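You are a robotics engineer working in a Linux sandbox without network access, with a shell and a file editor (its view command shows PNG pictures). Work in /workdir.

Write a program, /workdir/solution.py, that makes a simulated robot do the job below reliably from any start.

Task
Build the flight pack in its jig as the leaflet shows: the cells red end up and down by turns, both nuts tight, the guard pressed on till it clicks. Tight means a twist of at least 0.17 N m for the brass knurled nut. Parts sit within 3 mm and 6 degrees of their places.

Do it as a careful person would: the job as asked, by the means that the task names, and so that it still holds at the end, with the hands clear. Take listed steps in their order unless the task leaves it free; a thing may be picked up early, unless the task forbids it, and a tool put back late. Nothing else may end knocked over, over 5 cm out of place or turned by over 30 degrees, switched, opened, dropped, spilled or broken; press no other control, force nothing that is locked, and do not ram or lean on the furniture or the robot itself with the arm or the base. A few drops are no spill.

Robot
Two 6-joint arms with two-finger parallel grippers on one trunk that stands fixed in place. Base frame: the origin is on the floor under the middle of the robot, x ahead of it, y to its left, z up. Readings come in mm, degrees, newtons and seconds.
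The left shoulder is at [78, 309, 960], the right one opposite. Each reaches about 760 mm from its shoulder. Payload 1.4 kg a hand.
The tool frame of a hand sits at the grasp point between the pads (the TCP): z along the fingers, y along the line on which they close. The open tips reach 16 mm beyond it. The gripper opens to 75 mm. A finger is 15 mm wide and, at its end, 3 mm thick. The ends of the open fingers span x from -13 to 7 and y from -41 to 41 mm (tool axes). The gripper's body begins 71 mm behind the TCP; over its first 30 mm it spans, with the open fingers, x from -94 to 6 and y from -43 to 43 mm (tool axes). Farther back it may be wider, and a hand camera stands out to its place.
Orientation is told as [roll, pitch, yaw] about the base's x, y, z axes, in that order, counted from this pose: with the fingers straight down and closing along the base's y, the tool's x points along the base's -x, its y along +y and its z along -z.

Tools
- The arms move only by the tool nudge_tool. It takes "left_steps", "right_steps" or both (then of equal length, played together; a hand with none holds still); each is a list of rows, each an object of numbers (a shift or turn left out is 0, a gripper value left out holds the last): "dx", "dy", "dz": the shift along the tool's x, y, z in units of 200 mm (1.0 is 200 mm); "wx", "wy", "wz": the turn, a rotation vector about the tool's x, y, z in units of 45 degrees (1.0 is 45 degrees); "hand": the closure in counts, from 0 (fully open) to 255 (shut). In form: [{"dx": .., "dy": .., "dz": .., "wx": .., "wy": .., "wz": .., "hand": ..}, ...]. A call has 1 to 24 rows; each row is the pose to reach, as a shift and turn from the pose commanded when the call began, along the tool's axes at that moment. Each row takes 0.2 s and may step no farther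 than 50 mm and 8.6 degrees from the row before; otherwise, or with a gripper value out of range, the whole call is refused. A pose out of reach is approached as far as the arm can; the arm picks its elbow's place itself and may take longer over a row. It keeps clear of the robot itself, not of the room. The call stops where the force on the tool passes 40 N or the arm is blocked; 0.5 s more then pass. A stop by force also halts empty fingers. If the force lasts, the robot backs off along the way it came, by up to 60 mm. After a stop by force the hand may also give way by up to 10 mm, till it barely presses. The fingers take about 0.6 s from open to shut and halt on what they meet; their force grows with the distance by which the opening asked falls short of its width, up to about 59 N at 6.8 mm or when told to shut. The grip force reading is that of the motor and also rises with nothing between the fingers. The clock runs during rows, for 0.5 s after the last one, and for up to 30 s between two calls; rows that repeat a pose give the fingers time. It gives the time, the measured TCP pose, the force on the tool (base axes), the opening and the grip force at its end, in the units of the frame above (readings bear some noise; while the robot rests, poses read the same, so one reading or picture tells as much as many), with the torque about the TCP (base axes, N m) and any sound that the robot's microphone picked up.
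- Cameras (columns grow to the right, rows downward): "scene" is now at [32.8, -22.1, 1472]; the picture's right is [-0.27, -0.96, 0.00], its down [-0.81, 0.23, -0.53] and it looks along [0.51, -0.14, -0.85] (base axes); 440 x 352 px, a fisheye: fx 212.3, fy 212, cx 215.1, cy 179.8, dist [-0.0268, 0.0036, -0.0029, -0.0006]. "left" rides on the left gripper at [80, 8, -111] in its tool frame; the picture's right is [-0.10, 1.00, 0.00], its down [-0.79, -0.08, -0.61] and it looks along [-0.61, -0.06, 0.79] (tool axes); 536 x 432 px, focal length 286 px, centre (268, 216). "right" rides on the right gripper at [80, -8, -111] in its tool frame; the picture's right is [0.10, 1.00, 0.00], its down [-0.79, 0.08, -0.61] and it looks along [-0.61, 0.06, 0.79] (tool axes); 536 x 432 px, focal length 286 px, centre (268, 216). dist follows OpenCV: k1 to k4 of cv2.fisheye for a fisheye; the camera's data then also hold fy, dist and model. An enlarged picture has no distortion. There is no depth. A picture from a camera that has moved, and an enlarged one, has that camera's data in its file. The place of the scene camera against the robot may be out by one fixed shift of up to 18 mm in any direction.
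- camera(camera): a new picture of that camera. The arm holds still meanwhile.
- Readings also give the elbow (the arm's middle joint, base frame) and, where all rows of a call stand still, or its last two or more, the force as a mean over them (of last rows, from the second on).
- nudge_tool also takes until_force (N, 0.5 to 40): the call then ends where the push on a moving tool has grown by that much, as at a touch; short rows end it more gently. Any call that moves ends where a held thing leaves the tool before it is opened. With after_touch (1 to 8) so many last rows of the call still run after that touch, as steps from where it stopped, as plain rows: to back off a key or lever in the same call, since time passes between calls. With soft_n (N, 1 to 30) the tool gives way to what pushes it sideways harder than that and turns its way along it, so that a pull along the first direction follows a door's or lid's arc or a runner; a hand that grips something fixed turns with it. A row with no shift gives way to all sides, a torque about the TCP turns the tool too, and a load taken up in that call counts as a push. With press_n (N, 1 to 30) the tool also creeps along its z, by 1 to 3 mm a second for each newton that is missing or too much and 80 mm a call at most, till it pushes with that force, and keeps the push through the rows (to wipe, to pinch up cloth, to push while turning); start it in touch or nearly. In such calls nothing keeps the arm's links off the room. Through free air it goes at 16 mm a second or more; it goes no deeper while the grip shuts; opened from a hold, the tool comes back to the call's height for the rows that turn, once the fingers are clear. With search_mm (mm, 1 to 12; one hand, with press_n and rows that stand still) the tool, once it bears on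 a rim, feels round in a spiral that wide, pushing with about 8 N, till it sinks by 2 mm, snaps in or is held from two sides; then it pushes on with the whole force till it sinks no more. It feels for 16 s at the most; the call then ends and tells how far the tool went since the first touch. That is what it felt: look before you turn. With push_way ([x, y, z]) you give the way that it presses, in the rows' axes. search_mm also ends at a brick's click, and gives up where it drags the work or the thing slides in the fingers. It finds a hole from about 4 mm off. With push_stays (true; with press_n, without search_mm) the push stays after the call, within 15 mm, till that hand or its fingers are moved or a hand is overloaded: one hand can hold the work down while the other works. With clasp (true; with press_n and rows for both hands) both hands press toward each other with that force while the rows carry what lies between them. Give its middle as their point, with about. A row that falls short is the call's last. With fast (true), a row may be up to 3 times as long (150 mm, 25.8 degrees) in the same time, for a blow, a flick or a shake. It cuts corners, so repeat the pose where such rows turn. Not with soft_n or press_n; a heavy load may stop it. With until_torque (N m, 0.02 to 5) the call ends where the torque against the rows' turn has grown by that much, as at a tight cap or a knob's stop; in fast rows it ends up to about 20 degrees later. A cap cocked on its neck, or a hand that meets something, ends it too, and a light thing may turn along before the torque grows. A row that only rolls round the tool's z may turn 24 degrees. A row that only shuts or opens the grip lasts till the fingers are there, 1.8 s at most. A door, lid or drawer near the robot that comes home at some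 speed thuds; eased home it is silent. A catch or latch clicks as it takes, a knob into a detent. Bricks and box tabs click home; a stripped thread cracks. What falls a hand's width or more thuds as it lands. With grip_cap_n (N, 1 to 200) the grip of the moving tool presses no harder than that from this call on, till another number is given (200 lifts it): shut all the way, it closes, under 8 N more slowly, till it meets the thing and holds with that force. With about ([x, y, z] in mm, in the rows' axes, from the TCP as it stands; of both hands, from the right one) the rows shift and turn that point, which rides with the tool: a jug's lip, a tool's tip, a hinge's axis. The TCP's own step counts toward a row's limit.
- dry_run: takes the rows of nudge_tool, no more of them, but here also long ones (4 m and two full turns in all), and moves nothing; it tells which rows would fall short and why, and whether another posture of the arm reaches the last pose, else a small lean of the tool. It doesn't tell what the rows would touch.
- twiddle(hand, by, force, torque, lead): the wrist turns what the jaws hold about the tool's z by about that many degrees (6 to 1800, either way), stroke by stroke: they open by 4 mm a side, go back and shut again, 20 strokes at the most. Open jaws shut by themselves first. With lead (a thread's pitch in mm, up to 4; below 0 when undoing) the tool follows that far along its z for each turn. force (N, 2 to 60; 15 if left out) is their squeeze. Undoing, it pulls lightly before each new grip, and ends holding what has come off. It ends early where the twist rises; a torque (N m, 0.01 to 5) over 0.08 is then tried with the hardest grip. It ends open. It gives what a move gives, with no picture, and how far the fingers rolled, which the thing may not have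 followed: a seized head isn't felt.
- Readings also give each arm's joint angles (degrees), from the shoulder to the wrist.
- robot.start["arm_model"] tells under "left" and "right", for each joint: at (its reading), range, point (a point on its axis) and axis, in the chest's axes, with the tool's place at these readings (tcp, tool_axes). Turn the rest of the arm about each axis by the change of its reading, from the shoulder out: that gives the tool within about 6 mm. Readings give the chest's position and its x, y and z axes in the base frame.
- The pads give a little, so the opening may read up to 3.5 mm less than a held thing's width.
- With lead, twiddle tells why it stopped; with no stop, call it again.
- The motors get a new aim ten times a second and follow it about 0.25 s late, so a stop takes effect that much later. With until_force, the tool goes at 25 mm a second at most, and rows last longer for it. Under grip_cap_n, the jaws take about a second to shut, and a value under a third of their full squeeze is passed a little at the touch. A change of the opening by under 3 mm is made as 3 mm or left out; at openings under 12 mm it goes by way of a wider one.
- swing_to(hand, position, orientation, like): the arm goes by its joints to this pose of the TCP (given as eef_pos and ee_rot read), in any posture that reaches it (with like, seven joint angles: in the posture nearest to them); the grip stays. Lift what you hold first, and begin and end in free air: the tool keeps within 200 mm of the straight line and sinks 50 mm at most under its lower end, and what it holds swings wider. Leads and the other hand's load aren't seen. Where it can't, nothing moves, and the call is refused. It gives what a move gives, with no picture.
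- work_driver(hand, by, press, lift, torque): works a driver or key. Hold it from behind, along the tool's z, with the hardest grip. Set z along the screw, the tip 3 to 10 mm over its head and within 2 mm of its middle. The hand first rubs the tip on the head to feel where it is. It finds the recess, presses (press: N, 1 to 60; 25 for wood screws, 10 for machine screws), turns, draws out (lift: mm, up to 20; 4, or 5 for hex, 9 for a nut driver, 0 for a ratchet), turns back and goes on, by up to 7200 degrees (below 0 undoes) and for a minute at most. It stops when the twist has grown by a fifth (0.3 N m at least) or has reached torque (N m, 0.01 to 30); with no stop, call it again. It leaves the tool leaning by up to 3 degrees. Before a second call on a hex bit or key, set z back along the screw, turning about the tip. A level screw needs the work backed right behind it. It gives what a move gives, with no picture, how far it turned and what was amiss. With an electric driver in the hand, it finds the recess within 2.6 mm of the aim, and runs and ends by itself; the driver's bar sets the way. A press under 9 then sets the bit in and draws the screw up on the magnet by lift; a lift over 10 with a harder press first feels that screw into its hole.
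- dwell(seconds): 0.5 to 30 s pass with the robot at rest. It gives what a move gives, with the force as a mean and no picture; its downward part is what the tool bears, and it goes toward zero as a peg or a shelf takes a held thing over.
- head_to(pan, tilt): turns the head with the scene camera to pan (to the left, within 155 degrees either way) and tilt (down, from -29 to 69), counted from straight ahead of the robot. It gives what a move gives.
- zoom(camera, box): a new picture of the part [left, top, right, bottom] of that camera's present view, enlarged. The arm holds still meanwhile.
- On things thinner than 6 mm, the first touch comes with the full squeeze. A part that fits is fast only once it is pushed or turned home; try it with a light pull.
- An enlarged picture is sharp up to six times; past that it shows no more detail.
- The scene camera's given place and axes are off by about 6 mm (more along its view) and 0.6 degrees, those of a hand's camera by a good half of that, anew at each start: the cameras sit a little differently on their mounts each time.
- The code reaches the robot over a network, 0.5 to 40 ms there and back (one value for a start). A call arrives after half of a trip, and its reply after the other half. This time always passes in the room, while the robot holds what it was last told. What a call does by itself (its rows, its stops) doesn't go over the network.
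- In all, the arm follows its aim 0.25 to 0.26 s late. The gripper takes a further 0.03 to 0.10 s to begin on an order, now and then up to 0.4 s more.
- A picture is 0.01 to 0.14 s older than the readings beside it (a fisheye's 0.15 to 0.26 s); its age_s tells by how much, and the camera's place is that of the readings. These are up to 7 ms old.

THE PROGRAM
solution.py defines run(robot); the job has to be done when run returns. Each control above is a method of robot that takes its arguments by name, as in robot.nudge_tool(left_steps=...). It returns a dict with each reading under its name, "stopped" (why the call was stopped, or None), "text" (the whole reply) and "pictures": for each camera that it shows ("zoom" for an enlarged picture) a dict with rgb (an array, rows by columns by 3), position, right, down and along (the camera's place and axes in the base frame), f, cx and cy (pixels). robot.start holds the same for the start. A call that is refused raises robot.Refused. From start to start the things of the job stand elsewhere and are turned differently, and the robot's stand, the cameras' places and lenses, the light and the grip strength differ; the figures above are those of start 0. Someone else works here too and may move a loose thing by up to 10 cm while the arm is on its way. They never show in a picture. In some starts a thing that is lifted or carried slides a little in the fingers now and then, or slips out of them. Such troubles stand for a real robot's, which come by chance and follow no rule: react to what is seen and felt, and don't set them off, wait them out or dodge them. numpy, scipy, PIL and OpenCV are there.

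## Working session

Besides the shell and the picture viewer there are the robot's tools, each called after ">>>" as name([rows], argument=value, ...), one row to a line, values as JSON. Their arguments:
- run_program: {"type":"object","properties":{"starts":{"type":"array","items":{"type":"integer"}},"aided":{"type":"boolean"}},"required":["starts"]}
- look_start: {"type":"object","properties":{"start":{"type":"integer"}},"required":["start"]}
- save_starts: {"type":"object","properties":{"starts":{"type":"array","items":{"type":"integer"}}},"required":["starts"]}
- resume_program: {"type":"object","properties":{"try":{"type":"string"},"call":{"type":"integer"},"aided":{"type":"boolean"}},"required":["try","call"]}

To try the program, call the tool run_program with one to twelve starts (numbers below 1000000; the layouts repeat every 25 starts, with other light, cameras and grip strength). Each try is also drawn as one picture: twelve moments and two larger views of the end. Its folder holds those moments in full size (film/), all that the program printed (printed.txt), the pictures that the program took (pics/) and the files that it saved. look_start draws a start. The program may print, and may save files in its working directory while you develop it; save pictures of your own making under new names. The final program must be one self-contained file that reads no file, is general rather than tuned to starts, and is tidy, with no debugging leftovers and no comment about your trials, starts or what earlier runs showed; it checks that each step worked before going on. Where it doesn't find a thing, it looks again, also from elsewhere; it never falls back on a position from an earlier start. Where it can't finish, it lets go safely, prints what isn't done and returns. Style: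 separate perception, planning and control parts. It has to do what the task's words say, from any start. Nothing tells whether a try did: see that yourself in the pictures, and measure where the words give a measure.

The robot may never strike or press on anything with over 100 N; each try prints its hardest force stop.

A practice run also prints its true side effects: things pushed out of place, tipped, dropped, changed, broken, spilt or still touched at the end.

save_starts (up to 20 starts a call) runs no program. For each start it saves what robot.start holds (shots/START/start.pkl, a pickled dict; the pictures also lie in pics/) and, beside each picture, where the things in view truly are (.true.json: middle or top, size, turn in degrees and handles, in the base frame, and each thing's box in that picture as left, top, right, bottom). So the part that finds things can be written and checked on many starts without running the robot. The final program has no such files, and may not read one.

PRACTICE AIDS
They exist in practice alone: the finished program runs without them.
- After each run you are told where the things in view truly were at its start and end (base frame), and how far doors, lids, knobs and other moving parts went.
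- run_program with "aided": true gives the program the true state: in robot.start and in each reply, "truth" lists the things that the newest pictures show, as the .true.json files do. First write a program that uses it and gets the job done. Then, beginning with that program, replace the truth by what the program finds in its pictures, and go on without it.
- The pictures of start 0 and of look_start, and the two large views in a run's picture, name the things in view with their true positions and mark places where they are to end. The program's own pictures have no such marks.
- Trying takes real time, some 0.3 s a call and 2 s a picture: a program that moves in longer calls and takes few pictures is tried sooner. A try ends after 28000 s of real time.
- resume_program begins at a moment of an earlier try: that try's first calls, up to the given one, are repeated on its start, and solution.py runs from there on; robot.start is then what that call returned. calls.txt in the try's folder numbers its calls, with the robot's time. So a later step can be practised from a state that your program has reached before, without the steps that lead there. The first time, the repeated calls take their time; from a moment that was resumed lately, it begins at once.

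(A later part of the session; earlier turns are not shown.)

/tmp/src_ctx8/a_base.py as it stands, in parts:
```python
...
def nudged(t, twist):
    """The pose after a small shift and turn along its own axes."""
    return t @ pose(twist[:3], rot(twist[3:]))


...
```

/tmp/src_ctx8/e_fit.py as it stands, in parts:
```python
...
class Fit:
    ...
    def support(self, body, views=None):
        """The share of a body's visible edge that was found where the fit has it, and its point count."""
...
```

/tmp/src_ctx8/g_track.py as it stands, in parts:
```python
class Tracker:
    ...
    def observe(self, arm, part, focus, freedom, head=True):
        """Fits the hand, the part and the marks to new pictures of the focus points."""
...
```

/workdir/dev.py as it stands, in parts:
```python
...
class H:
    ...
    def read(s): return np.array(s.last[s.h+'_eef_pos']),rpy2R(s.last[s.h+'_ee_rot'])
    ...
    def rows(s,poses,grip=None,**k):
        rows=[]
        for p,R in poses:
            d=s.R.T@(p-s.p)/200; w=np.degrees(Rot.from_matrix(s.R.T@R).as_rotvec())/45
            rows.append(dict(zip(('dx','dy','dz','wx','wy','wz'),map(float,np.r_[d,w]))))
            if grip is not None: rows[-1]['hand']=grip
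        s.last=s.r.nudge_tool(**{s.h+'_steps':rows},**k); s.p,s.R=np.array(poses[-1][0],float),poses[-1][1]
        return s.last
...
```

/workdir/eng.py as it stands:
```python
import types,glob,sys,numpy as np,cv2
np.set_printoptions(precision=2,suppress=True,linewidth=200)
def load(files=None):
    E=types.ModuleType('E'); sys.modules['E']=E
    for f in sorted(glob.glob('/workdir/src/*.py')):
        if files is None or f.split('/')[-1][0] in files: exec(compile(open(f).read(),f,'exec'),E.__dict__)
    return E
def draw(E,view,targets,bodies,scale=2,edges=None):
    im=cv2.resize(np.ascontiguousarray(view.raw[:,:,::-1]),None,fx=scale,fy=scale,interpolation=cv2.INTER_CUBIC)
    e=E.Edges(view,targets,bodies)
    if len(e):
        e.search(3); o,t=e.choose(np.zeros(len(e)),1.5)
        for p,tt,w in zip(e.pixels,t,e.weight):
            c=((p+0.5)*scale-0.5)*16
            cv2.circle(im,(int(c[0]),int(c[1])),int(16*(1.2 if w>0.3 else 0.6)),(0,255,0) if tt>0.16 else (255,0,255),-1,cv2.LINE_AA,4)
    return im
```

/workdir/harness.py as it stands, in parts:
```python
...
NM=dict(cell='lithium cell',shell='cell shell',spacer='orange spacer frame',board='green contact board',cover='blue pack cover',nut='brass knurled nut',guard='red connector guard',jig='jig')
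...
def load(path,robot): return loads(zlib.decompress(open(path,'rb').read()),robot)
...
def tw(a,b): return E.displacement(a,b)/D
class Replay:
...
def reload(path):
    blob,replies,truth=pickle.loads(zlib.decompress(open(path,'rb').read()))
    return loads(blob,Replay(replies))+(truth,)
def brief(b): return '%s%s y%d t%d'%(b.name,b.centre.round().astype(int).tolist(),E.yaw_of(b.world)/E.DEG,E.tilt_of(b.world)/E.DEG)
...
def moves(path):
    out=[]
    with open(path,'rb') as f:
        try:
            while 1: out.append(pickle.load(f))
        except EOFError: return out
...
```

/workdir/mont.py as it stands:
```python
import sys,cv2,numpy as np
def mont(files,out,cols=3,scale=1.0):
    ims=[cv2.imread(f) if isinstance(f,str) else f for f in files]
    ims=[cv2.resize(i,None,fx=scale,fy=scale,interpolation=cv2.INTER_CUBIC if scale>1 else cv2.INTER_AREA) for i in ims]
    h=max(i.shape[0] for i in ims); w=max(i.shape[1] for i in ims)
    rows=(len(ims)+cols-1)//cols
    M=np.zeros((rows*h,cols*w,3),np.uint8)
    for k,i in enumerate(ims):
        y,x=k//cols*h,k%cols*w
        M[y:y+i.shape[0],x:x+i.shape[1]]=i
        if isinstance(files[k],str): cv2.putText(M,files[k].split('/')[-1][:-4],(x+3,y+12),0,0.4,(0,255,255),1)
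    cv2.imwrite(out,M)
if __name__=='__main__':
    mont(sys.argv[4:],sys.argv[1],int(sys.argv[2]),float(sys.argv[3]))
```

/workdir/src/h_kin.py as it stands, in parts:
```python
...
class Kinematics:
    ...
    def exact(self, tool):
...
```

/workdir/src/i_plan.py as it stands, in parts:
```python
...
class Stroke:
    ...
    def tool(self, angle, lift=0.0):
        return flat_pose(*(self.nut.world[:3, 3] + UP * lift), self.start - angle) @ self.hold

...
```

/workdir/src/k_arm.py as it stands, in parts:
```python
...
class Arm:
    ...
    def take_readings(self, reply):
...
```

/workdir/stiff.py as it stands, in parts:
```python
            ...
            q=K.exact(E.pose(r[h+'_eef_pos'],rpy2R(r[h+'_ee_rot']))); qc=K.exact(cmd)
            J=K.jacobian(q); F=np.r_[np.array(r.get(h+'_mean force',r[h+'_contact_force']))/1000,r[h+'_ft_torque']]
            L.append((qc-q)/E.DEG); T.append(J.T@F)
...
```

```bash
cd /workdir; sed -n '67,90p;283,293p;383,500p' runs/041_start6/trace.txt | cut -c1-260
```

```text
== fill cell 2 ck 179
next_move [179-179 t186] cell[474, 177, 777] y90 t0 -> l 1.3 (l29 y-99 rm27 op18) (l29 y-29 rm22 op12) x0 real 298
observe [182-185 t200] cell sup 0.61/167 tool [1.3 1.0 -0.1 0.2 -0.1 0.2] part [0.2 -0.5 -0.0 -0.0 0.0 0.0] worst 0.58/84 cell
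locate [182-185 t200] cell[475, 177, 777] y90 t0 T[478, 183, 776] y-90 t0
observe [186-188 t203] cell sup 0.65/117 tool [-0.1 0.4 -0.3 0.0 0.1 0.1] part [-0.0 0.0 0.0 -0.0 0.0 0.0] worst 0.67/57 rack
observe [190-192 t207] cell sup 0.67/122 tool [-0.1 -0.1 -0.0 0.0 0.1 0.1] part [-0.1 0.1 0.0 -0.0 0.0 0.0] worst 0.65/60 rack
grasp [179-193 t209] cell w 17.1 miss [-0.9 0.5 -0.6 0.0 0.5 0.0]
observe [194-196 t212] cell sup 0.58/108 tool [-0.1 0.1 -0.1 -0.0 0.1 0.0] part [0.2 -0.2 1.0 0.8 1.4 0.0] worst 0.70/45 cell
observe [198-201 t219] cell sup 0.68/140 tool [-2.3 0.2 -1.9 0.2 -0.2 0.0] part [-1.1 0.4 -1.3 -0.1 -1.0 0.0] worst 0.90/119 cell
lower [204-207 t229] False [-1.1 0.7 48.2 0.0 0.3 0.1] F [1.5 -1.3 -0.3]
bring [196-207] RAISED Trouble('the cell is caught above its seat')
## PRINT cell: the cell is caught above its seat
observe [209-212 t233] cell sup 0.69/144 tool [-0.5 -1.0 -0.0 -0.1 0.0 -0.2] part [-0.3 -0.1 -0.4 -0.3 -0.2 0.0] worst 0.91/498 shell
observe [213-216 t239] cell sup 0.59/130 tool [0.9 1.2 -1.1 0.2 -0.2 0.1] part [1.4 -0.6 1.5 0.1 1.2 0.0] worst 0.63/347 jig
observe [218-221 t243] cell sup 0.55/132 tool [-0.5 -0.3 0.0 0.0 -0.0 -0.0] part [0.1 -0.1 0.1 -0.0 0.1 -0.0] worst 0.70/277 jig
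swing [224-225 t251]  [-1.3 1.3 0.2 -0.0 -0.1 0.0] F [-2.3 1.6 2.7]
observe [228-231 t256] cell sup 0.66/190 tool [-0.0 -0.6 -0.2 -0.1 -0.0 -0.0] part [-2.8 -0.3 -0.1 0.2 2.5 0.0] worst 0.71/319 jig
locate [228-231 t256] cell[449, -26, 773] y92 t0 T[452, -18, 772] y-87 t0
put_down [212-231 t256]
back_off [207-233 t264]
back_off [233-233 t264]
take_stock [236-247 t264] 15 ['board[596, -281, 750] y-67 t0', 'spacer[453, -247, 745] y90 t0', 'cell[449, -25, 773] y0 t0', 'nut[442, 68, 747] y0 t0', 'nut[402, 171, 747] y0 t0', 'guard[404, 296, 747] y72 t0'] TRUTH [('shell', [525, 1, 792], -90, 0), ('cell',
look_round [247-247 t264]
== fill cell 2 ck 247
== fill cover 9 ck 715
next_move [715-715 t790] cover[576, -233, 745] y-77 t0 VIA [375.0 -178.0] r 12.0 (l-25 y102 rm8 op18) (l-25 y85 rm39 op18) x71 real 1213
observe [717-720] RAISED Trouble('the cover is not where it should be')
locate [717-720] RAISED Trouble('the cover is not where it should be')
grasp [715-720] RAISED Trouble('the cover is not where it should be')
## PRINT cover: the cover is not where it should be
back_off [720-720 t807]
back_off [720-724 t820]
take_stock [727-734 t820] 16 ['cover[576, -233, 745] y-77 t0', 'nut[442, 68, 747] y0 t0', 'nut[401, 171, 747] y0 t0', 'guard[404, 296, 747] y71 t0'] TRUTH [('shell', [526, 1, 792], -90, 0), ('cell', [527, -53, 782], -150, 180), ('cell', [527, -32, 782], -171, 
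look_round [734-734 t820]
== fill cover 9 ck 734
== fill nut 11 ck 973
next_move [973-973 t1207] nut[411, 88, 747] y0 t0 -> r 1.0 (l25 y69 rm23 op18) (l24 y39 rm22 op18) x0 real 1790
observe [977-980 t1226] nut sup 0.78/181 tool [-2.1 1.0 -0.5 -0.1 0.0 0.2] part [-0.1 -0.4 0.1 0.3 0.0 0.0] worst 0.33/216 shell
locate [977-980 t1226] nut[411, 87, 747] y0 t0 T[415, 94, 746] y7 t0
observe [983-985 t1232] nut sup 0.73/186 tool [0.4 -0.5 -0.6 -0.1 -0.1 -0.1] part [-0.0 -0.2 0.0 0.0 -0.0 -0.0] worst 0.84/91 shell
observe [987-989 t1236] nut sup 0.61/192 tool [0.2 -0.4 -0.2 -0.0 -0.1 0.0] part [-0.1 -0.2 0.0 0.0 -0.0 -0.0] worst 0.83/77 shell
grasp [973-990 t1238] nut w 20.5 miss [-0.1 -0.7 -0.3 0.1 -0.3 0.1]
observe [991-993 t1240] nut sup 0.92/131 tool [0.4 -0.4 -0.2 -0.1 0.0 -0.1] part [0.7 -0.1 0.3 -0.6 0.0 0.0] worst 0.84/108 shell
!! 994 nudge_tool None ['heard: thud'] 44.5 34.6
## DROP nut from [522.7 -85.2 865.4]
bring [993-995] RAISED Slip('dropped on purpose')
## PRINT nut: dropped on purpose
back_off [995-995 t1245]
back_off [995-999 t1255]
take_stock [1002-1007 t1255] 16 ['nut[513, -126, 747] y0 t0', 'guard[370, 237, 747] y75 t0'] TRUTH [('shell', [526, 0, 792], -90, 0), ('cell', [527, 54, 782], -100, 0), ('cell', [527, -53, 782], -150, 180), ('cell', [527, -11, 782], 150, 180), ('cell', [527, 1
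look_round [1007-1007 t1255]
== fill nut 11 ck 1007
next_move [1007-1007 t1255] nut[513, -126, 747] y0 t0 -> r 2.3 (l-25 y-90 rm19 op7) (l-24 y139 rm14 op18) x0 real 1854
observe [1009-1012 t1268] nut sup 0.63/131 tool [-0.0 0.2 -0.0 -0.0 -0.0 -0.2] part [0.9 -0.1 -1.0 0.9 -0.2 -0.0] worst 0.56/44 spacer
locate [1009-1012 t1268] nut[514, -126, 747] y0 t0 T[517, -120, 750] y137 t163
observe [1013-1015 t1271] nut sup 0.33/74 tool [-0.1 0.6 -0.1 0.1 -0.1 -0.0] part [0.1 -0.1 -0.0 -0.0 0.0 -0.0] worst 0.83/90 jig
observe [1017-1019 t1275] nut sup 0.37/65 tool [-0.2 0.8 -0.0 0.1 -0.1 0.1] part [-0.1 -0.5 -0.0 0.0 0.0 0.0] worst 0.72/98 jig
grasp [1007-1020 t1277] nut w 21.7 miss [0.0 0.7 1.2 0.0 0.5 0.2]
observe [1021-1023 t1280] nut sup 0.53/68 tool [0.0 0.2 -0.3 0.1 -0.1 0.0] part [0.8 0.0 0.7 0.5 0.5 0.0] worst 0.84/93 jig
observe [1025-1028 t1290] nut sup 0.41/66 tool [-0.8 1.5 -0.4 -0.0 -0.2 -0.3] part [0.1 0.1 0.3 0.4 -0.2 -0.0] worst 0.58/201 shell
bring [1023-1029 t1294]  [0.8 -2.7 8.5 -0.9 -0.2 0.2] F [0.0 -0.3 -0.7]
observe [1029-1032 t1294] nut sup 0.34/68 tool [-0.4 1.0 -0.1 -0.1 0.0 0.1] part [-0.2 -0.0 -0.0 -0.1 0.0 -0.0] worst 0.56/48 cover
observe [1033-1036 t1296] nut sup 0.37/69 tool [-0.1 0.3 0.2 -0.1 -0.0 -0.0] part [0.0 0.0 -0.0 0.0 -0.0 -0.0] worst 0.59/169 shell
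observe [1037-1040 t1298] nut sup 0.38/68 tool [0.2 -0.2 0.1 -0.1 -0.1 -0.0] part [0.0 0.0 -0.0 0.0 -0.0 -0.0] worst 0.61/159 shell
observe [1041-1044 t1301] nut sup 0.36/68 tool [0.4 -0.7 -0.0 -0.1 -0.1 -0.1] part [-0.0 -0.0 -0.0 -0.0 -0.0 0.0] worst 0.61/163 shell
align [1029-1044 t1301] [-0.3 -0.5 0.0 -0.0 -0.2 0.0] h 5.2
swing [1044-1045 t1304]  [0.4 -1.4 3.5 -0.5 -0.8 0.3] F [-1.3 0.2 2.1]
observe [1045-1048 t1304] nut sup 0.34/68 tool [0.3 0.0 0.7 0.1 -0.1 -0.0] part [-0.0 0.0 -0.0 -0.0 0.0 -0.0] worst 0.58/51 cover
engage [1029-1048 t1304]  [0.2 -1.0 4.2 -0.4 -0.8 0.3] F [-1.3 0.2 2.1]
lower [1048-1049 t1305] True [1.1 0.7 -0.4 0.2 -0.1 -0.0] F [3.1 1.8 0.1]
observe [1050-1053 t1306] nut sup 0.40/69 tool [0.6 -1.1 0.4 -0.1 -0.1 -0.2] part [0.7 -2.7 2.8 0.6 -3.3 -0.1] worst 0.53/41 cover
rock [1053-1054 t1311]
lower [1054-1054 t1311] True [-1.5 -2.1 0.8 -1.7 -3.3 0.5] F [-3.1 -3.8 1.0]
observe [1055-1058 t1312] nut sup 0.31/69 tool [-1.7 2.1 -1.0 -0.0 0.2 0.3] part [0.1 0.2 -0.2 -0.2 -0.0 -0.0] worst 0.58/140 shell
slide_home [1048-1058 t1312] True [-1.0 -2.5 1.0 -0.2 -0.8 0.1] F [2.5 2.3 1.5]
observe [1061-1064 t1318] nut sup 0.43/68 tool [-0.6 0.6 -0.2 0.0 -0.0 0.0] part [-0.6 2.1 -4.5 -2.7 0.7 -0.0] worst 0.64/195 shell
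observe [1065-1068 t1324] nut sup 0.46/203 tool [0.9 2.2 6.1 -1.9 -0.3 0.4] part [-0.0 0.1 -1.5 0.0 -0.0 0.0] worst 0.44/113 board
observe [1070-1073 t1330] nut sup 0.53/166 tool [-0.6 -0.6 -0.8 0.0 -0.2 -0.1] part [0.1 0.1 -4.5 -0.0 0.0 0.0] worst 0.53/80 spacer
wind [1073-1079 t1348] 139/139 NoneType h -1.60 back [2.3 0.3 5.2] T[526, -75, 833] y-133 t180
observe [1082-1085] RAISED Trouble('the nut is not where it should be')
wind [1079-1085] RAISED Trouble('the nut is not where it should be')
screw [1064-1085] RAISED Trouble('the nut is not where it should be')
## PRINT nut: the nut is not where it should be
back_off [1085-1085 t1357]
back_off [1085-1091 t1372]
take_stock [1094-1095 t1372] 16 ['guard[370, 237, 747] y75 t0'] TRUTH [('shell', [526, 0, 792], -90, 0), ('cell', [527, 54, 782], -100, 0), ('cell', [526, -54, 782], -150, 180), ('cell', [526, -32, 782], -171, 0), ('cell', [526, -11, 782], 150, 180), ('cell', 
observe [1097-1100 t1384] nut sup 0.45/174 tool [-1.1 0.1 -1.5 0.1 0.1 -0.1] part [0.0 0.0 -0.9 -0.0 0.0 0.0] worst 0.55/93 board
observe [1103-1106 t1390] nut sup 0.48/169 tool [-0.2 0.2 -0.3 0.2 0.0 -0.1] part [-0.1 0.0 -0.5 0.0 -0.0 -0.0] worst 0.62/70 spacer
wind [1106-1111 t1406] 139/139 NoneType h -3.67 back [-0.1 0.5 -1.3] T[527, -75, 833] y-53 t180
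wind [1111-1112] RAISED Trouble('the nut is not between the fingers')
screw [1095-1112] RAISED Trouble('the nut is not between the fingers')
## PRINT nut: the nut is not between the fingers
back_off [1112-1112 t1408]
back_off [1112-1118 t1422]
take_stock [1121-1122 t1422] 16 ['guard[370, 237, 747] y75 t0'] TRUTH [('shell', [526, 0, 792], -90, 0), ('cell', [527, 54, 782], -100, 0), ('cell', [527, -54, 782], -150, 180), ('cell', [527, -11, 782], 150, 180), ('cell', [527, 11, 782], -58, 0), ('cell', [5
observe [1124-1127 t1433] nut sup 0.67/190 tool [0.6 -1.2 -0.7 0.2 -0.2 -0.4] part [-0.0 0.0 -0.1 -0.0 0.0 0.0] worst 0.61/85 spacer
observe [1132-1135 t1443] nut sup 0.53/177 tool [-0.6 0.6 -0.3 0.1 0.1 0.0] part [-0.0 -0.0 -0.1 0.0 0.0 0.0] worst 0.56/76 spacer
wind [1135-1140 t1459] 139/139 NoneType h -4.20 back [0.0 1.4 4.9] T[527, -75, 833] y168 t180
observe [1143-1146] RAISED Trouble('the nut is not where it should be')
wind [1140-1146] RAISED Trouble('the nut is not where it should be')
screw [1122-1146] RAISED Trouble('the nut is not where it should be')
## PRINT nut: the nut is not where it should be
back_off [1146-1146 t1467]
back_off [1146-1152 t1482]
take_stock [1155-1156 t1482] 16 ['guard[370, 237, 747] y75 t0'] TRUTH [('shell', [526, 0, 792], -90, 0), ('cell', [527, 54, 782], -100, 0), ('cell', [526, -54, 782], -150, 180), ('cell', [527, -32, 782], -170, 0), ('cell', [527, -11, 782], 150, 180), ('cell', 
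observe [1158-1161 t1494] nut sup 0.61/182 tool [0.0 -0.1 -0.6 0.1 0.1 -0.0] part [-0.0 0.0 0.5 -0.0 0.0 -0.0] worst 0.59/82 spacer
observe [1162-1165 t1497] nut sup 0.47/177 tool [0.4 -0.3 -0.2 -0.0 -0.0 -0.1] part [0.0 0.0 0.0 0.0 0.0 0.0] worst 0.61/79 spacer
wind [1165-1170 t1513] 139/139 NoneType h -4.26 back [-0.3 0.3 0.9] T[527, -75, 833] y-112 t180
observe [1172-1175] RAISED Trouble('the nut is not where it should be')
wind [1170-1175] RAISED Trouble('the nut is not where it should be')
screw [1156-1175] RAISED Trouble('the nut is not where it should be')
## PRINT nut: the nut is not where it should be
back_off [1175-1175 t1519]
back_off [1175-1181 t1535]
take_stock [1184-1185 t1535] 16 ['guard[370, 237, 747] y75 t0'] TRUTH [('shell', [526, 0, 792], -90, 0), ('cell', [527, 54, 782], -100, 0), ('cell', [527, -53, 782], -150, 180), ('cell', [527, -32, 782], -170, 0), ('cell', [527, -11, 782], 150, 180), ('cell', 
observe [1187-1190 t1546] nut sup 0.66/187 tool [0.1 -0.5 -0.1 0.1 0.0 -0.1] part [-0.0 0.0 0.3 -0.0 0.0 0.0] worst 0.64/68 spacer
observe [1191-1194 t1550] nut sup 0.47/179 tool [-0.1 -0.2 -0.4 -0.0 0.0 -0.1] part [-0.0 0.0 -0.1 0.0 -0.0 0.0] worst 0.58/380 shell
wind [1194-1199 t1566] 139/139 NoneType h -4.67 back [-0.5 -0.4 0.1] T[527, -75, 833] y-23 t180
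observe [1201-1204 t1572] nut sup 0.35/147 tool [0.3 -1.2 0.1 0.3 0.2 -0.1] part [-0.0 0.0 0.6 -0.0 -0.0 -0.0] worst 0.65/49 spacer
wind [1199-1207 t1581] 139/139 NoneType h -4.42 back [-0.9 0.9 0.9] T[526, -74, 833] y-158 t180
wind [1207-1212 t1596] 139/139 NoneType h -4.73 back [-0.3 -0.6 -0.9] T[527, -74, 833] y65 t180
wind [1212-1217 t1611] 139/139 NoneType h -5.04 back [-0.8 -0.9 0.0] T[526, -75, 833] y-69 t180
observe [1219-1222 t1617] nut sup 0.35/139 tool [0.3 -0.2 0.0 0.1 -0.0 -0.0] part [-0.0 0.0 0.6 0.0 0.0 0.0] worst 0.66/55 spacer
wind [1217-1225 t1626] 139/139 NoneType h -4.79 back [-1.6 -0.6 -5.3] T[527, -74, 833] y157 t180
wind [1225-1231 t1644] 139/139 NoneType h -5.10 back [0.8 0.6 -0.5] T[527, -75, 833] y23 t180
wind [1231-1236 t1659] 139/139 NoneType h -5.41 back [1.3 -0.0 3.5] T[526, -74, 833] y-112 t180
observe [1239-1242 t1667] nut sup 0.30/147 tool [-0.1 0.0 -0.1 -0.0 0.0 0.1] part [-0.0 0.0 0.9 -0.0 -0.0 0.0] worst 0.64/56 spacer
wind [1236-1245 t1676] 139/139 NoneType h -4.81 back [-0.5 -0.1 -0.5] T[525, -75, 833] y110 t180
wind [1245-1250 t1691] 139/139 NoneType h -5.12 back [0.9 0.9 3.4] T[525, -74, 833] y-24 t180
wind [1250-1252] RAISED Trouble('the nut is not between the fingers')
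screw [1185-1252] RAISED Trouble('the nut is not between the fingers')
## PRINT nut: the nut is not between the fingers
back_off [1252-1252 t1694]
back_off [1252-1258 t1708]
take_stock [1261-1262 t1708] 16 ['guard[370, 237, 747] y75 t0'] TRUTH [('shell', [525, 0, 792], -90, 0), ('cell', [526, 54, 782], -101, 0), ('cell', [526, -53, 782], -150, 180), ('cell', [526, -32, 782], -170, 0), ('cell', [526, -10, 782], 150, 180), ('cell', 
observe [1264-1267 t1719] nut sup 0.58/186 tool [-0.6 1.0 -0.9 0.1 0.1 0.0] part [-0.0 -0.0 0.8 -0.0 0.0 0.0] worst 0.57/88 spacer
observe [1269-1272 t1724] nut sup 0.50/174 tool [0.3 -0.6 -0.1 0.0 0.1 -0.1] part [-0.0 0.0 0.1 0.0 -0.0 -0.0] worst 0.61/76 spacer
wind [1272-1277 t1740] 139/139 NoneType h -4.47 back [0.2 -0.4 4.1] T[526, -75, 833] y-158 t180
observe [1283-1286 t1753] nut sup 0.38/167 tool [0.3 -0.4 0.2 0.1 0.1 -0.0] part [-0.0 0.0 -0.1 -0.0 0.0 -0.0] worst 0.65/48 spacer
wind [1277-1289 t1763] 139/139 NoneType h -4.86 back [1.2 0.6 0.6] T[526, -74, 833] y67 t180
wind [1289-1294 t1778] 139/139 NoneType h -5.17 back [1.7 -0.3 5.7] T[526, -74, 833] y-69 t180
wind [1294-1300 t1795] 139/139 NoneType h -5.48 back [0.8 0.8 0.8] T[527, -74, 833] y159 t180
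observe [1302-1305 t1801] nut sup 0.32/148 tool [0.2 -0.2 -0.2 0.1 0.0 0.0] part [-0.0 0.0 0.7 -0.0 0.0 0.0] worst 0.65/49 spacer
wind [1300-1308 t1811] 139/139 NoneType h -5.06 back [-0.4 0.2 -1.0] T[525, -74, 833] y21 t180
wind [1308-1313 t1826] 139/139 NoneType h -5.37 back [-0.7 0.7 -0.2] T[525, -75, 833] y-113 t180
wind [1313-1318 t1841] 139/139 NoneType h -5.68 back [-1.0 -0.2 -1.5] T[526, -75, 833] y112 t180
wind [1318-1319] RAISED Trouble('the nut is not between the fingers')
screw [1262-1319] RAISED Trouble('the nut is not between the fingers')
## PRINT nut: the nut is not between the fingers
```

```bash
cd /workdir; sed -n '58,66p' runs/041_start10/trace.txt | cut -c1-200; cat > /tmp/t4.py <<'E'
import sys,glob; sys.path.insert(0,'/workdir')
from harness import *
d,a,b=sys.argv[1],int(sys.argv[2]),int(sys.argv[3])
J=load(sorted(glob.glob(d+'/ck_*.pkl'))[0],Replay([]))
for m in moves(d+'/moves.pkl'):
    if a<=m[0]<=b and m[4]:
        side,cmd,lags=m[4]; arm=J.hands.arms[side=='right']; rows=m[2][side+'_steps']; arm.take_readings(m[3])
        r=rows[-1]; tws=np.array([r.get(k,0) for k in('dx','dy','dz','wx','wy','wz')])*np.repeat([200,45*E.DEG],3)
        aim=E.nudged(cmd,tws); qa=arm.kin.exact(aim)
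        print(m[0],len(rows),'t',m[3]['time_s'],'aim',aim[:3,3],'at',arm.read[:3,3],'q',arm.q/E.DEG,'cmd-q',(qa-arm.q)/E.DEG,'F',m[3][side+'_contact_force'],'w',arm.opening)
        if len(sys.argv)>4: print('     lags',lags/E.DEG, m[3]['text'][:200].replace('\n','|'))
E
python3 /tmp/t4.py runs/041_start6 200 210; python3 /tmp/t4.py runs/041_start10 178 188
```

```text
observe [171-173 t185] cell sup 0.47/87 tool [-0.2 -0.5 -0.1 0.0 0.0 -0.1] part [0.1 0.0 0.0 -0.0 -0.0 -0.0] worst 0.69/84 nut
grasp [158-174 t187] cell w 17.2 miss [0.4 0.8 -0.3 0.1 0.0 0.1]
observe [175-177 t190] cell sup 0.84/72 tool [-0.1 -0.1 -0.4 0.0 0.0 -0.0] part [-0.5 0.2 2.0 0.9 -0.1 0.0] worst 0.73/81 nut
observe [180-183 t204] cell sup 0.88/112 tool [0.7 0.5 -1.3 0.1 0.2 -0.2] part [-0.3 -0.3 -1.0 -0.3 0.3 0.0] worst 0.81/583 shell
lower [184-188 t210] False [-0.5 2.0 40.4 0.5 0.1 -0.3] F [1.9 -0.1 -0.2]
bring [177-188] RAISED Trouble('the cell is caught above its seat')
## PRINT cell: the cell is caught above its seat
observe [190-193 t215] cell sup 0.93/115 tool [-0.4 -1.2 -0.4 0.0 0.0 -0.4] part [0.5 1.4 1.6 1.3 -0.4 0.0] worst 0.82/64 rack
observe [194-197 t223] cell sup 0.89/112 tool [1.2 1.9 0.8 0.2 -0.4 0.4] part [-0.1 -0.5 -0.7 -0.5 0.0 -0.0] worst 0.69/40 rack
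202 9 t 221.8 aim [525.4  12.1 890.8] at [522.7  12.8 884.9] q [32.1 47.5 61.3 42.0 90.2 -2.1] cmd-q [-0.0 -0.6  0.0 -0.5  0.2 -0.0] F [1.4, -0.3, -0.5] w 17.1
203 5 t 223.3 aim [526.0  12.0 891.1] at [522.8  13.0 884.9] q [32.1 47.5 61.3 42.1 90.3 -2.1] cmd-q [-0.1 -0.4 -0.4 -0.2  0.1 -0.1] F [0.3, -0.2, -1.6] w 17.1
204 5 t 224.9 aim [526.3  12.0 891.6] at [524.3  13.2 886.4] q [32.0 47.5 61.0 42.1 90.4 -2.1] cmd-q [ 0.0 -0.4 -0.3 -0.2  0.0 -0.1] F [0.2, -0.8, -0.1] w 17.1
205 4 t 226.2 aim [526.3  14.6 876.6] at [523.3  14.3 874.8] q [32.0 47.4 63.8 39.3 90.5 -2.1] cmd-q [ 0.1 -0.2  0.3 -0.8  0.8 -0.0] F [1.9, -1.1, -0.1] w 17.1
206 4 t 227.5 aim [522.8  14.1 850.6] at [524.2  12.6 865.7] q [32.1 48.3 64.4 37.9 90.5 -2.1] cmd-q [-0.0  1.0  1.5 -1.7  0.1 -0.0] F [-0.2, -0.9, 1.3] w 17.1
207 3 t 228.7 aim [526.3  14.6 860.3] at [524.6  13.4 863.3] q [32.1 48.1 65.2 37.0 90.9 -2.1] cmd-q [-0.1 -0.3  1.4 -1.7  0.5 -0.0] F [1.5, -1.3, -0.3] w 17.1
209 13 t 233.3 aim [526.7  12.9 898.0] at [525.6  14.1 891.2] q [31.9 47.6 59.8 43.2 90.7 -2.1] cmd-q [ 0.1 -0.7 -0.1 -0.1  0.1 -0.1] F [-1.5, -0.3, -0.3] w 17.1
178 24 t 196.9 aim [399.3 202.7 968.2] at [399.3 205.0 971.0] q [18.7 28.3 71.5 80.5 94.4 -7.5] cmd-q [-0.3  0.7 -0.4  0.1 -0.8  2.0] F [-2.4, 1.2, -1.4] w 17.2
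179 24 t 202.3 aim [565.6  96.9 879.3] at [566.0  96.5 888.7] q [  9.1  63.1  39.7  72.5  59.9 101.1] cmd-q [-0.3  0.9  0.8 -0.7 -1.1  0.5] F [-3.1, -0.1, -0.3] w 17.2
180 4 t 203.7 aim [563.4  94.9 888.1] at [563.2  95.4 881.9] q [  9.3  63.5  40.5  72.3  59.9 101.1] cmd-q [-0.1 -0.8  0.5 -0.3 -0.5 -0.1] F [-0.3, -0.5, 0.2] w 17.2
184 5 t 205.8 aim [563.2  94.4 887.7] at [562.5  95.2 884.1] q [  9.3  63.5  40.0  72.9  59.7 100.7] cmd-q [-0.0 -0.3  0.1 -0.2 -0.5 -0.1] F [1.9, 0.4, -0.3] w 17.2
185 4 t 207.1 aim [564.5  92.5 886.0] at [561.0  95.3 866.7] q [  9.2  62.7  45.6  67.8  59.4 100.7] cmd-q [ 0.0 -2.6  1.3 -1.3 -1.1  1.0] F [4.8, -0.4, -1.2] w 17.2
186 3 t 208.3 aim [564.8  92.5 871.5] at [561.8  94.4 858.1] q [  9.3  62.7  47.8  65.1  59.3 100.8] cmd-q [-0.1 -1.9  1.3 -1.3 -1.0  1.0] F [3.2, 0.9, -0.8] w 17.2
187 3 t 209.4 aim [562.8  92.8 851.7] at [563.5  94.1 853.5] q [  9.3  62.7  48.8  63.4  59.3 100.8] cmd-q [-0.1 -0.3  1.4 -1.2 -1.0  0.9] F [2.1, 0.3, 0.0] w 17.2
188 2 t 210.4 aim [562.8  92.8 851.7] at [563.7  94.5 853.5] q [  9.2  62.7  48.8  63.4  59.3 100.8] cmd-q [-0.0 -0.3  1.4 -1.2 -1.0  0.9] F [1.9, -0.1, -0.2] w 17.2
```

View /workdir/runs/041_start6/o0201.jpg

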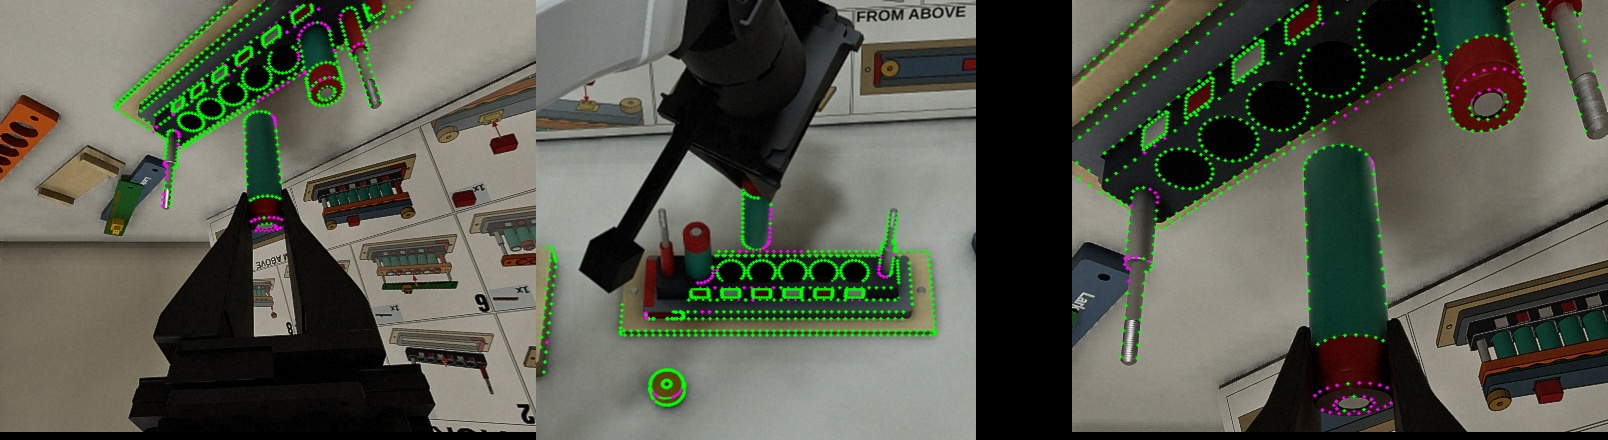

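```bash
cd /workdir; cat > /tmp/t5.py <<'E'
import sys,glob; sys.path.insert(0,'/workdir')
from harness import *
from mont import mont
T,a,k,truth=reload(sys.argv[1])
arm,part=a[:2]; fits=[]
old=E.Fit.refine
def refine(self,*r):
    out=old(self,*r); print(r,[ (b.name,'%.2f/%d'%self.support(b)) for b in self.targets[:4]], 'hand %.2f/%d'%self.support(part,[v for v in self.views if v.camera is arm.camera]),brief(part),tw(arm.read,arm.tool.world)); fits.append([eng.draw(E,v,self.targets,self.bodies,1) for v in self.views]); return out
E.Fit.refine=refine
print(brief(part),[ (t['centre'],t['yaw'],t['tilt']) for t in truth if t['name']==NM[part.name]])
try: T.observe(*a,**k)
except E.Trouble as e: print(e)
mont(fits[-1],'/tmp/o.jpg',len(fits[-1]))
E
ls runs/041_start6/obse*; python3 /tmp/t5.py runs/041_start6/obse0720.pkl; cat /tmp/route_a.txt
```

```text
runs/041_start6/obse0252.pkl
runs/041_start6/obse0255.pkl
runs/041_start6/obse0258.pkl
runs/041_start6/obse0720.pkl
runs/041_start6/obse0771.pkl
runs/041_start6/obse0778.pkl
runs/041_start6/obse0784.pkl
runs/041_start6/obse0855.pkl
runs/041_start6/obse1015.pkl
runs/041_start6/obse1019.pkl
runs/041_start6/obse1028.pkl
runs/041_start6/obse1032.pkl
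runs/041_start6/obse1036.pkl
runs/041_start6/obse1040.pkl
runs/041_start6/obse1044.pkl
runs/041_start6/obse1048.pkl
runs/041_start6/obse1053.pkl
runs/041_start6/obse1058.pkl
runs/041_start6/obse1064.pkl
runs/041_start6/obse1068.pkl
runs/041_start6/obse1085.pkl
runs/041_start6/obse1100.pkl
runs/041_start6/obse1106.pkl
runs/041_start6/obse1146.pkl
runs/041_start6/obse1165.pkl
runs/041_start6/obse1175.pkl
runs/041_start6/obse1194.pkl
runs/041_start6/obse1204.pkl
runs/041_start6/obse1222.pkl
runs/041_start6/obse1242.pkl
runs/041_start6/obse1286.pkl
runs/041_start6/obse1305.pkl
cover[576, -233, 745] y-77 t0 [([579.0, -227.0, 745.0], -77.0, 0)]
(12, 7, 3) [('cover', '0.47/206'), ('jig', '1.00/56'), ('stand', '0.82/94'), ('shell', '0.64/31')] hand 0.21/102 cover[576, -233, 744] y-77 t0 [-4.0 -4.1  1.2 -0.7 -0.5 -0.1]
(5, 3, 2) [('cover', '0.43/300'), ('jig', '1.00/56'), ('stand', '0.82/135'), ('shell', '0.64/31')] hand 0.28/194 cover[575, -233, 745] y-76 t0 [-3.9 -5.2  1.3 -0.4 -0.4 -0.5]
(16, 10, 6) [('cover', '0.22/269')] hand 0.08/158 cover[559, -229, 766] y-78 t4 [-3.9 -5.2  1.3 -0.4 -0.4 -0.5]
(7, 5, 3, 2) [('cover', '0.32/265'), ('jig', '1.00/56'), ('stand', '0.81/135'), ('shell', '0.66/30')] hand 0.10/156 cover[559, -230, 768] y-78 t4 [-3.1 -5.0  2.3 -0.4 -0.3 -0.3]
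the cover is not where it should be
```

View /tmp/o.jpg

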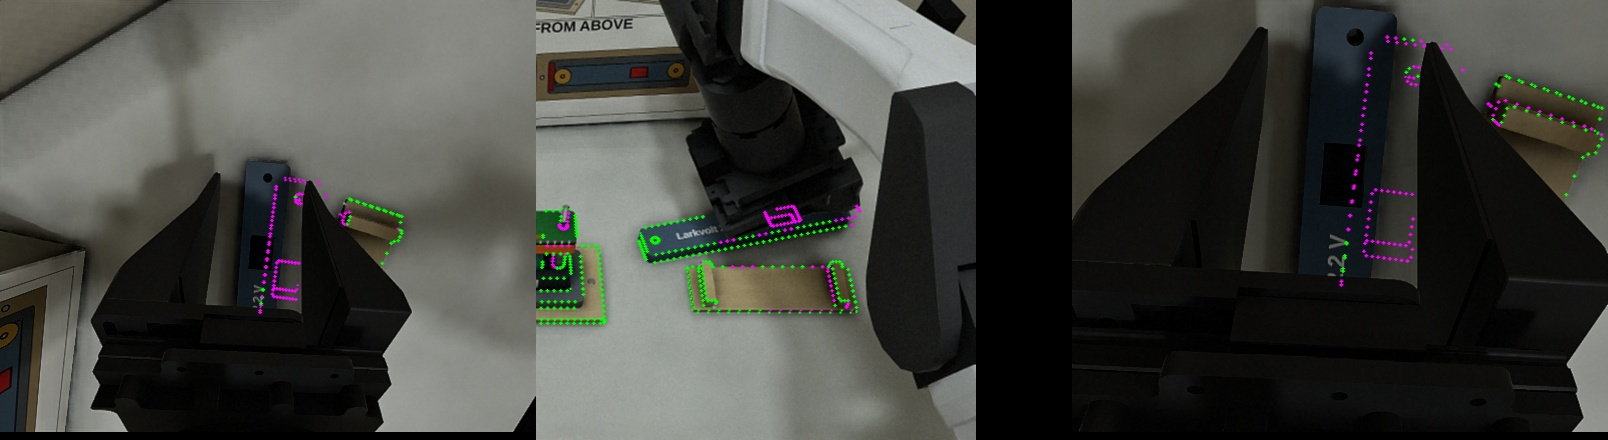

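```bash
cd /workdir; cat src/c_colours.py src/e_fit.py; sed -i 's/^mont(fits\[-1\]/mont(fits[int(sys.argv[2]) if len(sys.argv)>2 else -1]/; s/len(fits\[-1\]))/3)/' /tmp/t5.py; python3 /tmp/t5.py runs/041_start6/obse0720.pkl 1 >/dev/null
```

```text
# Colour of each material on a level and on an upright face, in a picture where the table top reads 200.
COLOURS = dict(
    table=((200, 200, 200), (150, 150, 150)), robot=((24, 24, 24), (24, 24, 24)), black=((43, 45, 50), (19, 20, 21)),
    grey=((108, 114, 124), (50, 50, 52)), white=((190, 190, 190), (135, 137, 136)),
    steel=((148, 146, 143), (106, 105, 106)), wood=((184, 168, 132), (102, 89, 63)), red=((166, 34, 29), (104, 21, 18)),
    orange=((206, 98, 34), (105, 44, 13)), green=((32, 99, 42), (18, 55, 24)), yellow=((201, 169, 41), (132, 106, 12)),
    copper=((160, 118, 38), (100, 72, 24)), gold=((95, 72, 26), (70, 52, 20)), blue=((79, 98, 121), (40, 50, 63)),
    teal=((32, 118, 100), (30, 84, 69)), brass=((146, 104, 31), (122, 92, 34)))
MATERIALS = list(COLOURS)

# ======================================================================================
# Perception
# ======================================================================================

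TABLE_Z = 740.0
DARK = 14.0
PALETTE = np.array(list(COLOURS.values()), np.float32)
TO_TONE = np.array([[0.3, 0.5, 0.2], [1, -1, 0], [-0.5, -0.5, 1]], np.float32)


def tone(rgb):
    """Logarithmic brightness and two colour ratios."""
    return np.log(np.maximum(rgb, 0) + DARK) @ TO_TONE.T


def likeness(seen, expected):
    """How well tones match, from 0 to 1; shade changes brightness and weakens colour."""
    colour = expected[..., 1:]
    strength = np.linalg.norm(colour, axis=-1)
    way = colour / np.maximum(strength, 1e-3)[..., None]
    miss = seen[..., 1:] - colour
    along = (miss * way).sum(-1)
    across = (miss * miss).sum(-1) - along * along
    cost = (((seen[..., 0] - expected[..., 0]) / 0.55) ** 2 + (along / (0.13 + 0.28 * strength)) ** 2
            + across / (0.11 + 0.09 * strength) ** 2)
    return 1 / (1 + cost / 3) ** 2


def table_colour(rgb):
    """The commonest bright, nearly neutral colour of a picture."""
    pixels = rgb[::4, ::4].reshape(-1, 3).astype(np.float32)
    t = tone(pixels)
    keep = (t[:, 0] > np.percentile(t[:, 0], 60)) & (np.abs(t[:, 1]) < 0.3) & (np.abs(t[:, 2]) < 0.3)
    return np.median(pixels[keep], axis=0) if keep.sum() > 50 else np.full(3, 170.0, np.float32)


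def camera_pose(picture):
    return pose(picture['position'], orthonormal(np.array([picture[k] for k in ('right', 'down', 'along')]).T))


class View:
    """A white-balanced picture and the frame of its camera."""

    def __init__(self, picture, camera):
        self.camera, self.f = camera, picture['f']
        self.centre = np.array([picture['cx'], picture['cy']]) - 0.5
        self.size = np.array(picture['rgb'].shape[1::-1])
        self.raw = picture['rgb']
        self.balance(table_colour(self.raw))

    def balance(self, white):
        self.rgb = self.raw.astype(np.float32) * (200 / np.asarray(white, np.float32))

    def project(self, points):
        local = apply(inverse(self.camera.world), points)
        return self.centre + self.f * local[..., :2] / np.maximum(local[..., 2:], 1.0)

    def rays(self, pixels):
        flat = (pixels - self.centre) / self.f
        return unit(np.concatenate([flat, np.ones_like(flat[..., :1])], -1) @ self.camera.world[:3, :3].T)

    def at_height(self, pixels, z):
        eye, rays = self.camera.world[:3, 3], self.rays(np.asarray(pixels, float))
        return eye + rays * (z - eye[2]) / rays[..., 2:]

    def inside(self, pixels, border):
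        return ((pixels > border) & (pixels < self.size - 1 - border)).all(-1)

    def sample(self, pixels, image=None):
        return cv2.remap(self.rgb if image is None else image, pixels.astype(np.float32), None, cv2.INTER_LINEAR,
                         borderMode=cv2.BORDER_REPLICATE)


def cast(bodies, eye, rays):
    """The first surface along each ray: distance, material, face, flatness and body number."""
    depth = np.where(rays[:, 2] < -0.01, (TABLE_Z - eye[2]) / np.minimum(rays[:, 2], -0.01), 1e4)
    material, face = np.zeros(len(rays), int), np.zeros(len(rays), int)
    level, owner = np.ones(len(rays), bool), np.full(len(rays), -1)
    for number, body in enumerate(bodies):
        back = inverse(body.world)
        origin, dirs = apply(back, eye), rays @ back[:3, :3].T + 1e-9
        near, far = slab(origin, 1 / dirs, body.shape.low, body.shape.high)
        near, far = near.max(1), far.min(1)
        k = np.flatnonzero((near < far) & (near < depth) & (far > 0))
        if len(k):
            t, m, f, flat = body.shape.cast(origin, dirs[k])
            won = t < depth[k]
            k = k[won]
            depth[k], material[k], face[k], level[k] = t[won], m[won], f[won] + 1000 * (number + 1), flat[won]
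            owner[k] = number
    return depth, material, face, level, owner


class Edges:
    """The visible edge points of some bodies in one view, with the colours expected on both sides."""

    def __init__(self, view, targets, bodies):
        self.view, self.targets = view, targets
        eye = view.camera.world[:3, 3]
        points, tangents, owner, index = [], [], [], []
        for number, body in enumerate(targets):
            p, t, counts = body.shape.edges(apply(inverse(body.world), eye))
            points.append(apply(body.world, p[counts]))
            tangents.append(t[counts] @ body.world[:3, :3].T)
            owner.append(np.full(counts.sum(), number))
            index.append(np.flatnonzero(counts))
        self.points, tangents = np.vstack(points), np.vstack(tangents)
        self.owner, self.index = np.concatenate(owner), np.concatenate(index)
        self.pixels = view.project(self.points)
        along = view.project(self.points + tangents * 0.1) - self.pixels
        self.normals = unit(along)[:, ::-1] * (1, -1)
        self.length = np.linalg.norm(along, axis=1) * 10
        self.keep(view.inside(self.pixels, 4))
        distance = np.linalg.norm(self.points - eye, axis=1)
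        self.keep(cast(bodies, eye, unit(self.points - eye))[0] > distance - 0.5)
        offsets = np.array([-2.6, -0.7, 0.7, 2.6])
        beside = self.pixels[:, None] + self.normals[:, None] * offsets[:, None]
        _, material, face, level, _ = (a.reshape(-1, 4) for a in cast(bodies, eye, view.rays(beside).reshape(-1, 3)))
        self.material, self.level = material[:, [0, 3]], level[:, [0, 3]]
        self.tones = tone(PALETTE[self.material, 1 - self.level])
        contrast = np.linalg.norm(self.tones[:, 1] - self.tones[:, 0], axis=1)
        kind = material * 2 + level
        clean = (kind[:, 0] == kind[:, 1]) & (kind[:, 2] == kind[:, 3])
        crease = self.material[:, 0] == self.material[:, 1]
        self.weight = np.where(clean, 1, 0.15) * np.where(crease, 0.5, 1) * np.clip(self.length, 0.2, 1)
        by_robot = (self.material == MATERIALS.index('robot')).any(1)
        of_robot = np.array([isinstance(body.shape, Hull) for body in targets])[self.owner]
        self.keep((contrast > 0.12) & (face[:, 1] != face[:, 2]) & (of_robot | ~by_robot))

    def keep(self, mask):
        for name, value in list(vars(self).items()):
            if isinstance(value, np.ndarray):
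                setattr(self, name, value[mask])

    def __len__(self):
        return len(self.points)

    def scores(self, before, after, tones):
        """How much a step between two tones looks like the expected edge, from 0 to 1."""
        step, wanted = after - before, tones[..., 1, :] - tones[..., 0, :]
        size = np.linalg.norm(step, axis=-1) + 1e-6
        cosine = (step * wanted).sum(-1) / (size * np.linalg.norm(wanted, axis=-1))
        a, b = likeness(before, tones[..., 0, :]), likeness(after, tones[..., 1, :])
        match = np.sqrt(np.maximum(a, b) * (0.1 + 0.9 * np.minimum(a, b)))
        return match * np.clip(0.45 + 0.55 * cosine, 0.05, 1) * size / (size + 0.15)

    def search(self, reach):
        """Edge candidates along each normal: their offsets in pixels and their scores."""
        steps = np.arange(-reach - 4, reach + 4.01, 0.5)
        line = self.pixels[:, None] + self.normals[:, None] * steps[:, None]
        sideways = (self.normals[:, ::-1] * (1, -1))[:, None]
        rgb = sum(self.view.sample(line + sideways * k) for k in (-1.2, 0, 1.2)) / 3
        tones = tone(rgb)
        n = len(steps)
        before = (tones[:, 2:n - 14] + tones[:, 4:n - 12]) / 2
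        after = (tones[:, 12:n - 4] + tones[:, 14:n - 2]) / 2
        slope = 2 * (rgb[:, 8:n - 6] - rgb[:, 6:n - 8]) + 2 * (rgb[:, 9:n - 5] - rgb[:, 5:n - 9]) \
            + (rgb[:, 10:n - 4] - rgb[:, 4:n - 10])
        slope = np.linalg.norm(slope, axis=-1)
        left, middle, right = slope[:, :-2], slope[:, 1:-1], slope[:, 2:]
        peak = (middle >= left) & (middle > right) & (middle > 18)
        score = np.where(peak, self.scores(before, after, self.tones[:, None]), 0)
        offset = steps[8:n - 8] + 0.25 * (right - left) / np.maximum(2 * middle - left - right, 1e-6)
        best = np.argsort(-score, axis=1)[:, :4]
        self.score = np.take_along_axis(score, best, 1)
        self.offset = np.where(self.score > 0, np.take_along_axis(offset, best, 1), 1e3)

    def pull(self):
        """Pixels that each point moves along its normal for each mm of shift in the world."""
        camera = self.view.camera.world
        local = apply(inverse(camera), self.points)
        slant = (self.normals * local[:, :2]).sum(1) / local[:, 2]
        return (np.c_[self.normals, -slant] * self.view.f / local[:, 2:]) @ camera[:3, :3].T

    def jacobian(self, frames):
        pull = self.pull()
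        out = np.zeros((len(self), 6 * len(frames)))
        for k, frame in enumerate(frames):
            sign = np.array([float(frame in body.chain()) for body in self.targets])[self.owner]
            sign -= frame in self.view.camera.chain()
            world = frame.world
            moment = np.cross(self.points - world[:3, 3], pull)
            out[:, 6 * k:6 * k + 6] = sign[:, None] * np.c_[pull @ world[:3, :3], moment @ world[:3, :3]]
        return out

    def choose(self, predicted, width):
        """The likeliest candidate of each point: its offset and the trust in it."""
        fit = self.score / (1 + ((self.offset - predicted[:, None]) / width) ** 2) ** 2
        best = fit.argmax(1)[:, None]
        return np.take_along_axis(self.offset, best, 1)[:, 0], np.take_along_axis(fit, best, 1)[:, 0]

    def best_shift(self, reach):
        """The shift of all points in the picture, up to so many pixels, that suits the edges best."""
        stride = max(1.5, reach / 14)
        tones = tone(cv2.GaussianBlur(self.view.rgb, (0, 0), 0.5 * stride))
        k = np.linspace(0, len(self) - 1, min(len(self), 260)).astype(int)
        grid = np.arange(-reach, reach + 0.1, stride)
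        shifts = np.stack(np.meshgrid(grid, grid), -1).reshape(-1, 2)
        spots, gap = self.pixels[k, None] + shifts, self.normals[k, None] * (1 + 0.6 * stride)
        score = self.scores(self.view.sample(spots - gap, tones), self.view.sample(spots + gap, tones),
                            self.tones[k, None])
        ways = (np.arctan2(*self.normals[k].T) // (np.pi / 4)).astype(int) % 4
        total = (1 / np.sqrt(np.bincount(ways)[ways])) @ score
        return shifts[np.argmax(total * (1 - 0.1 * (shifts ** 2).sum(1) / reach ** 2))]


class Fit:
    """Moves the free frames, within their spreads, till the bodies' edges lie on those in the views."""

    NOISE = 1.0

    def __init__(self, views, targets, bodies, free):
        self.views, self.targets, self.bodies = views, targets, bodies
        self.frames = list(free)
        self.prior = [frame.local if frame.home is None else frame.home for frame in self.frames]
        self.stiffness = np.diag(1 / np.concatenate([free[frame] for frame in self.frames]) ** 2)
        self.information = self.stiffness
        self.edges = []

    def move(self, step):
        for k, frame in enumerate(self.frames):
            frame.local = nudged(frame.local, step[6 * k:6 * k + 6])

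    def solve(self, jacobian, offset, weight):
        strain = np.concatenate([twist_between(p, f.local) for p, f in zip(self.prior, self.frames)])
        weighted = jacobian.T * (weight / self.NOISE ** 2)
        self.information = weighted @ jacobian + self.stiffness
        return np.linalg.solve(self.information, weighted @ offset - self.stiffness @ strain)

    def coarse(self, reach_mm, targets=None, views=None):
        """Brings the targets near their place in each view by a plain search in the picture."""
        rows, offsets = [], []
        for view in views or self.views:
            edges = Edges(view, targets or self.targets, self.bodies)
            if len(edges) > 12:
                scale = np.median(np.linalg.norm(edges.pull(), axis=1))
                rows.append(edges.jacobian(self.frames))
                offsets.append(edges.normals @ edges.best_shift(min(reach_mm * scale, 120)))
        if rows:
            offset = np.concatenate(offsets)
            self.move(self.solve(np.vstack(rows), offset, np.full(len(offset), 2 / len(offset))))
        return self

    def refine(self, *reaches):
        """One round of edge search for each reach in pixels."""
        for reach in reaches:
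            self.edges = [e for e in (Edges(view, self.targets, self.bodies) for view in self.views) if len(e)]
            if not self.edges:
                break
            for edges in self.edges:
                edges.search(reach)
            blocks = [edges.jacobian(self.frames) for edges in self.edges]
            jacobian, weight = np.vstack(blocks), np.concatenate([e.weight for e in self.edges])
            step = np.zeros(jacobian.shape[1])
            for width in np.geomspace(reach, max(0.9, reach / 6), 7):
                chosen = [e.choose(block @ step, width) for e, block in zip(self.edges, blocks)]
                offset, trust = (np.concatenate(c) for c in zip(*chosen))
                step = self.solve(jacobian, offset, weight * trust / max(1, width / 2) ** 2)
            for edges, block in zip(self.edges, blocks):
                edges.found, edges.trust = edges.choose(block @ step, 1.5)
                edges.miss = edges.found - block @ step
            self.move(step)
        return self

    def support(self, body, views=None):
        """The share of a body's visible edge that was found where the fit has it, and its point count."""
        found = total = 0.0
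        for edges in self.edges:
            if views is None or edges.view in views:
                mine = edges.owner == self.targets.index(body)
                found += edges.weight[mine] @ (edges.trust[mine] > 0.16)
                total += edges.weight[mine].sum()
        return found / max(total, 1e-6), total

    def covariance(self, frame):
        k = 6 * self.frames.index(frame)
        return np.linalg.inv(self.information)[k:k + 6, k:k + 6]
```

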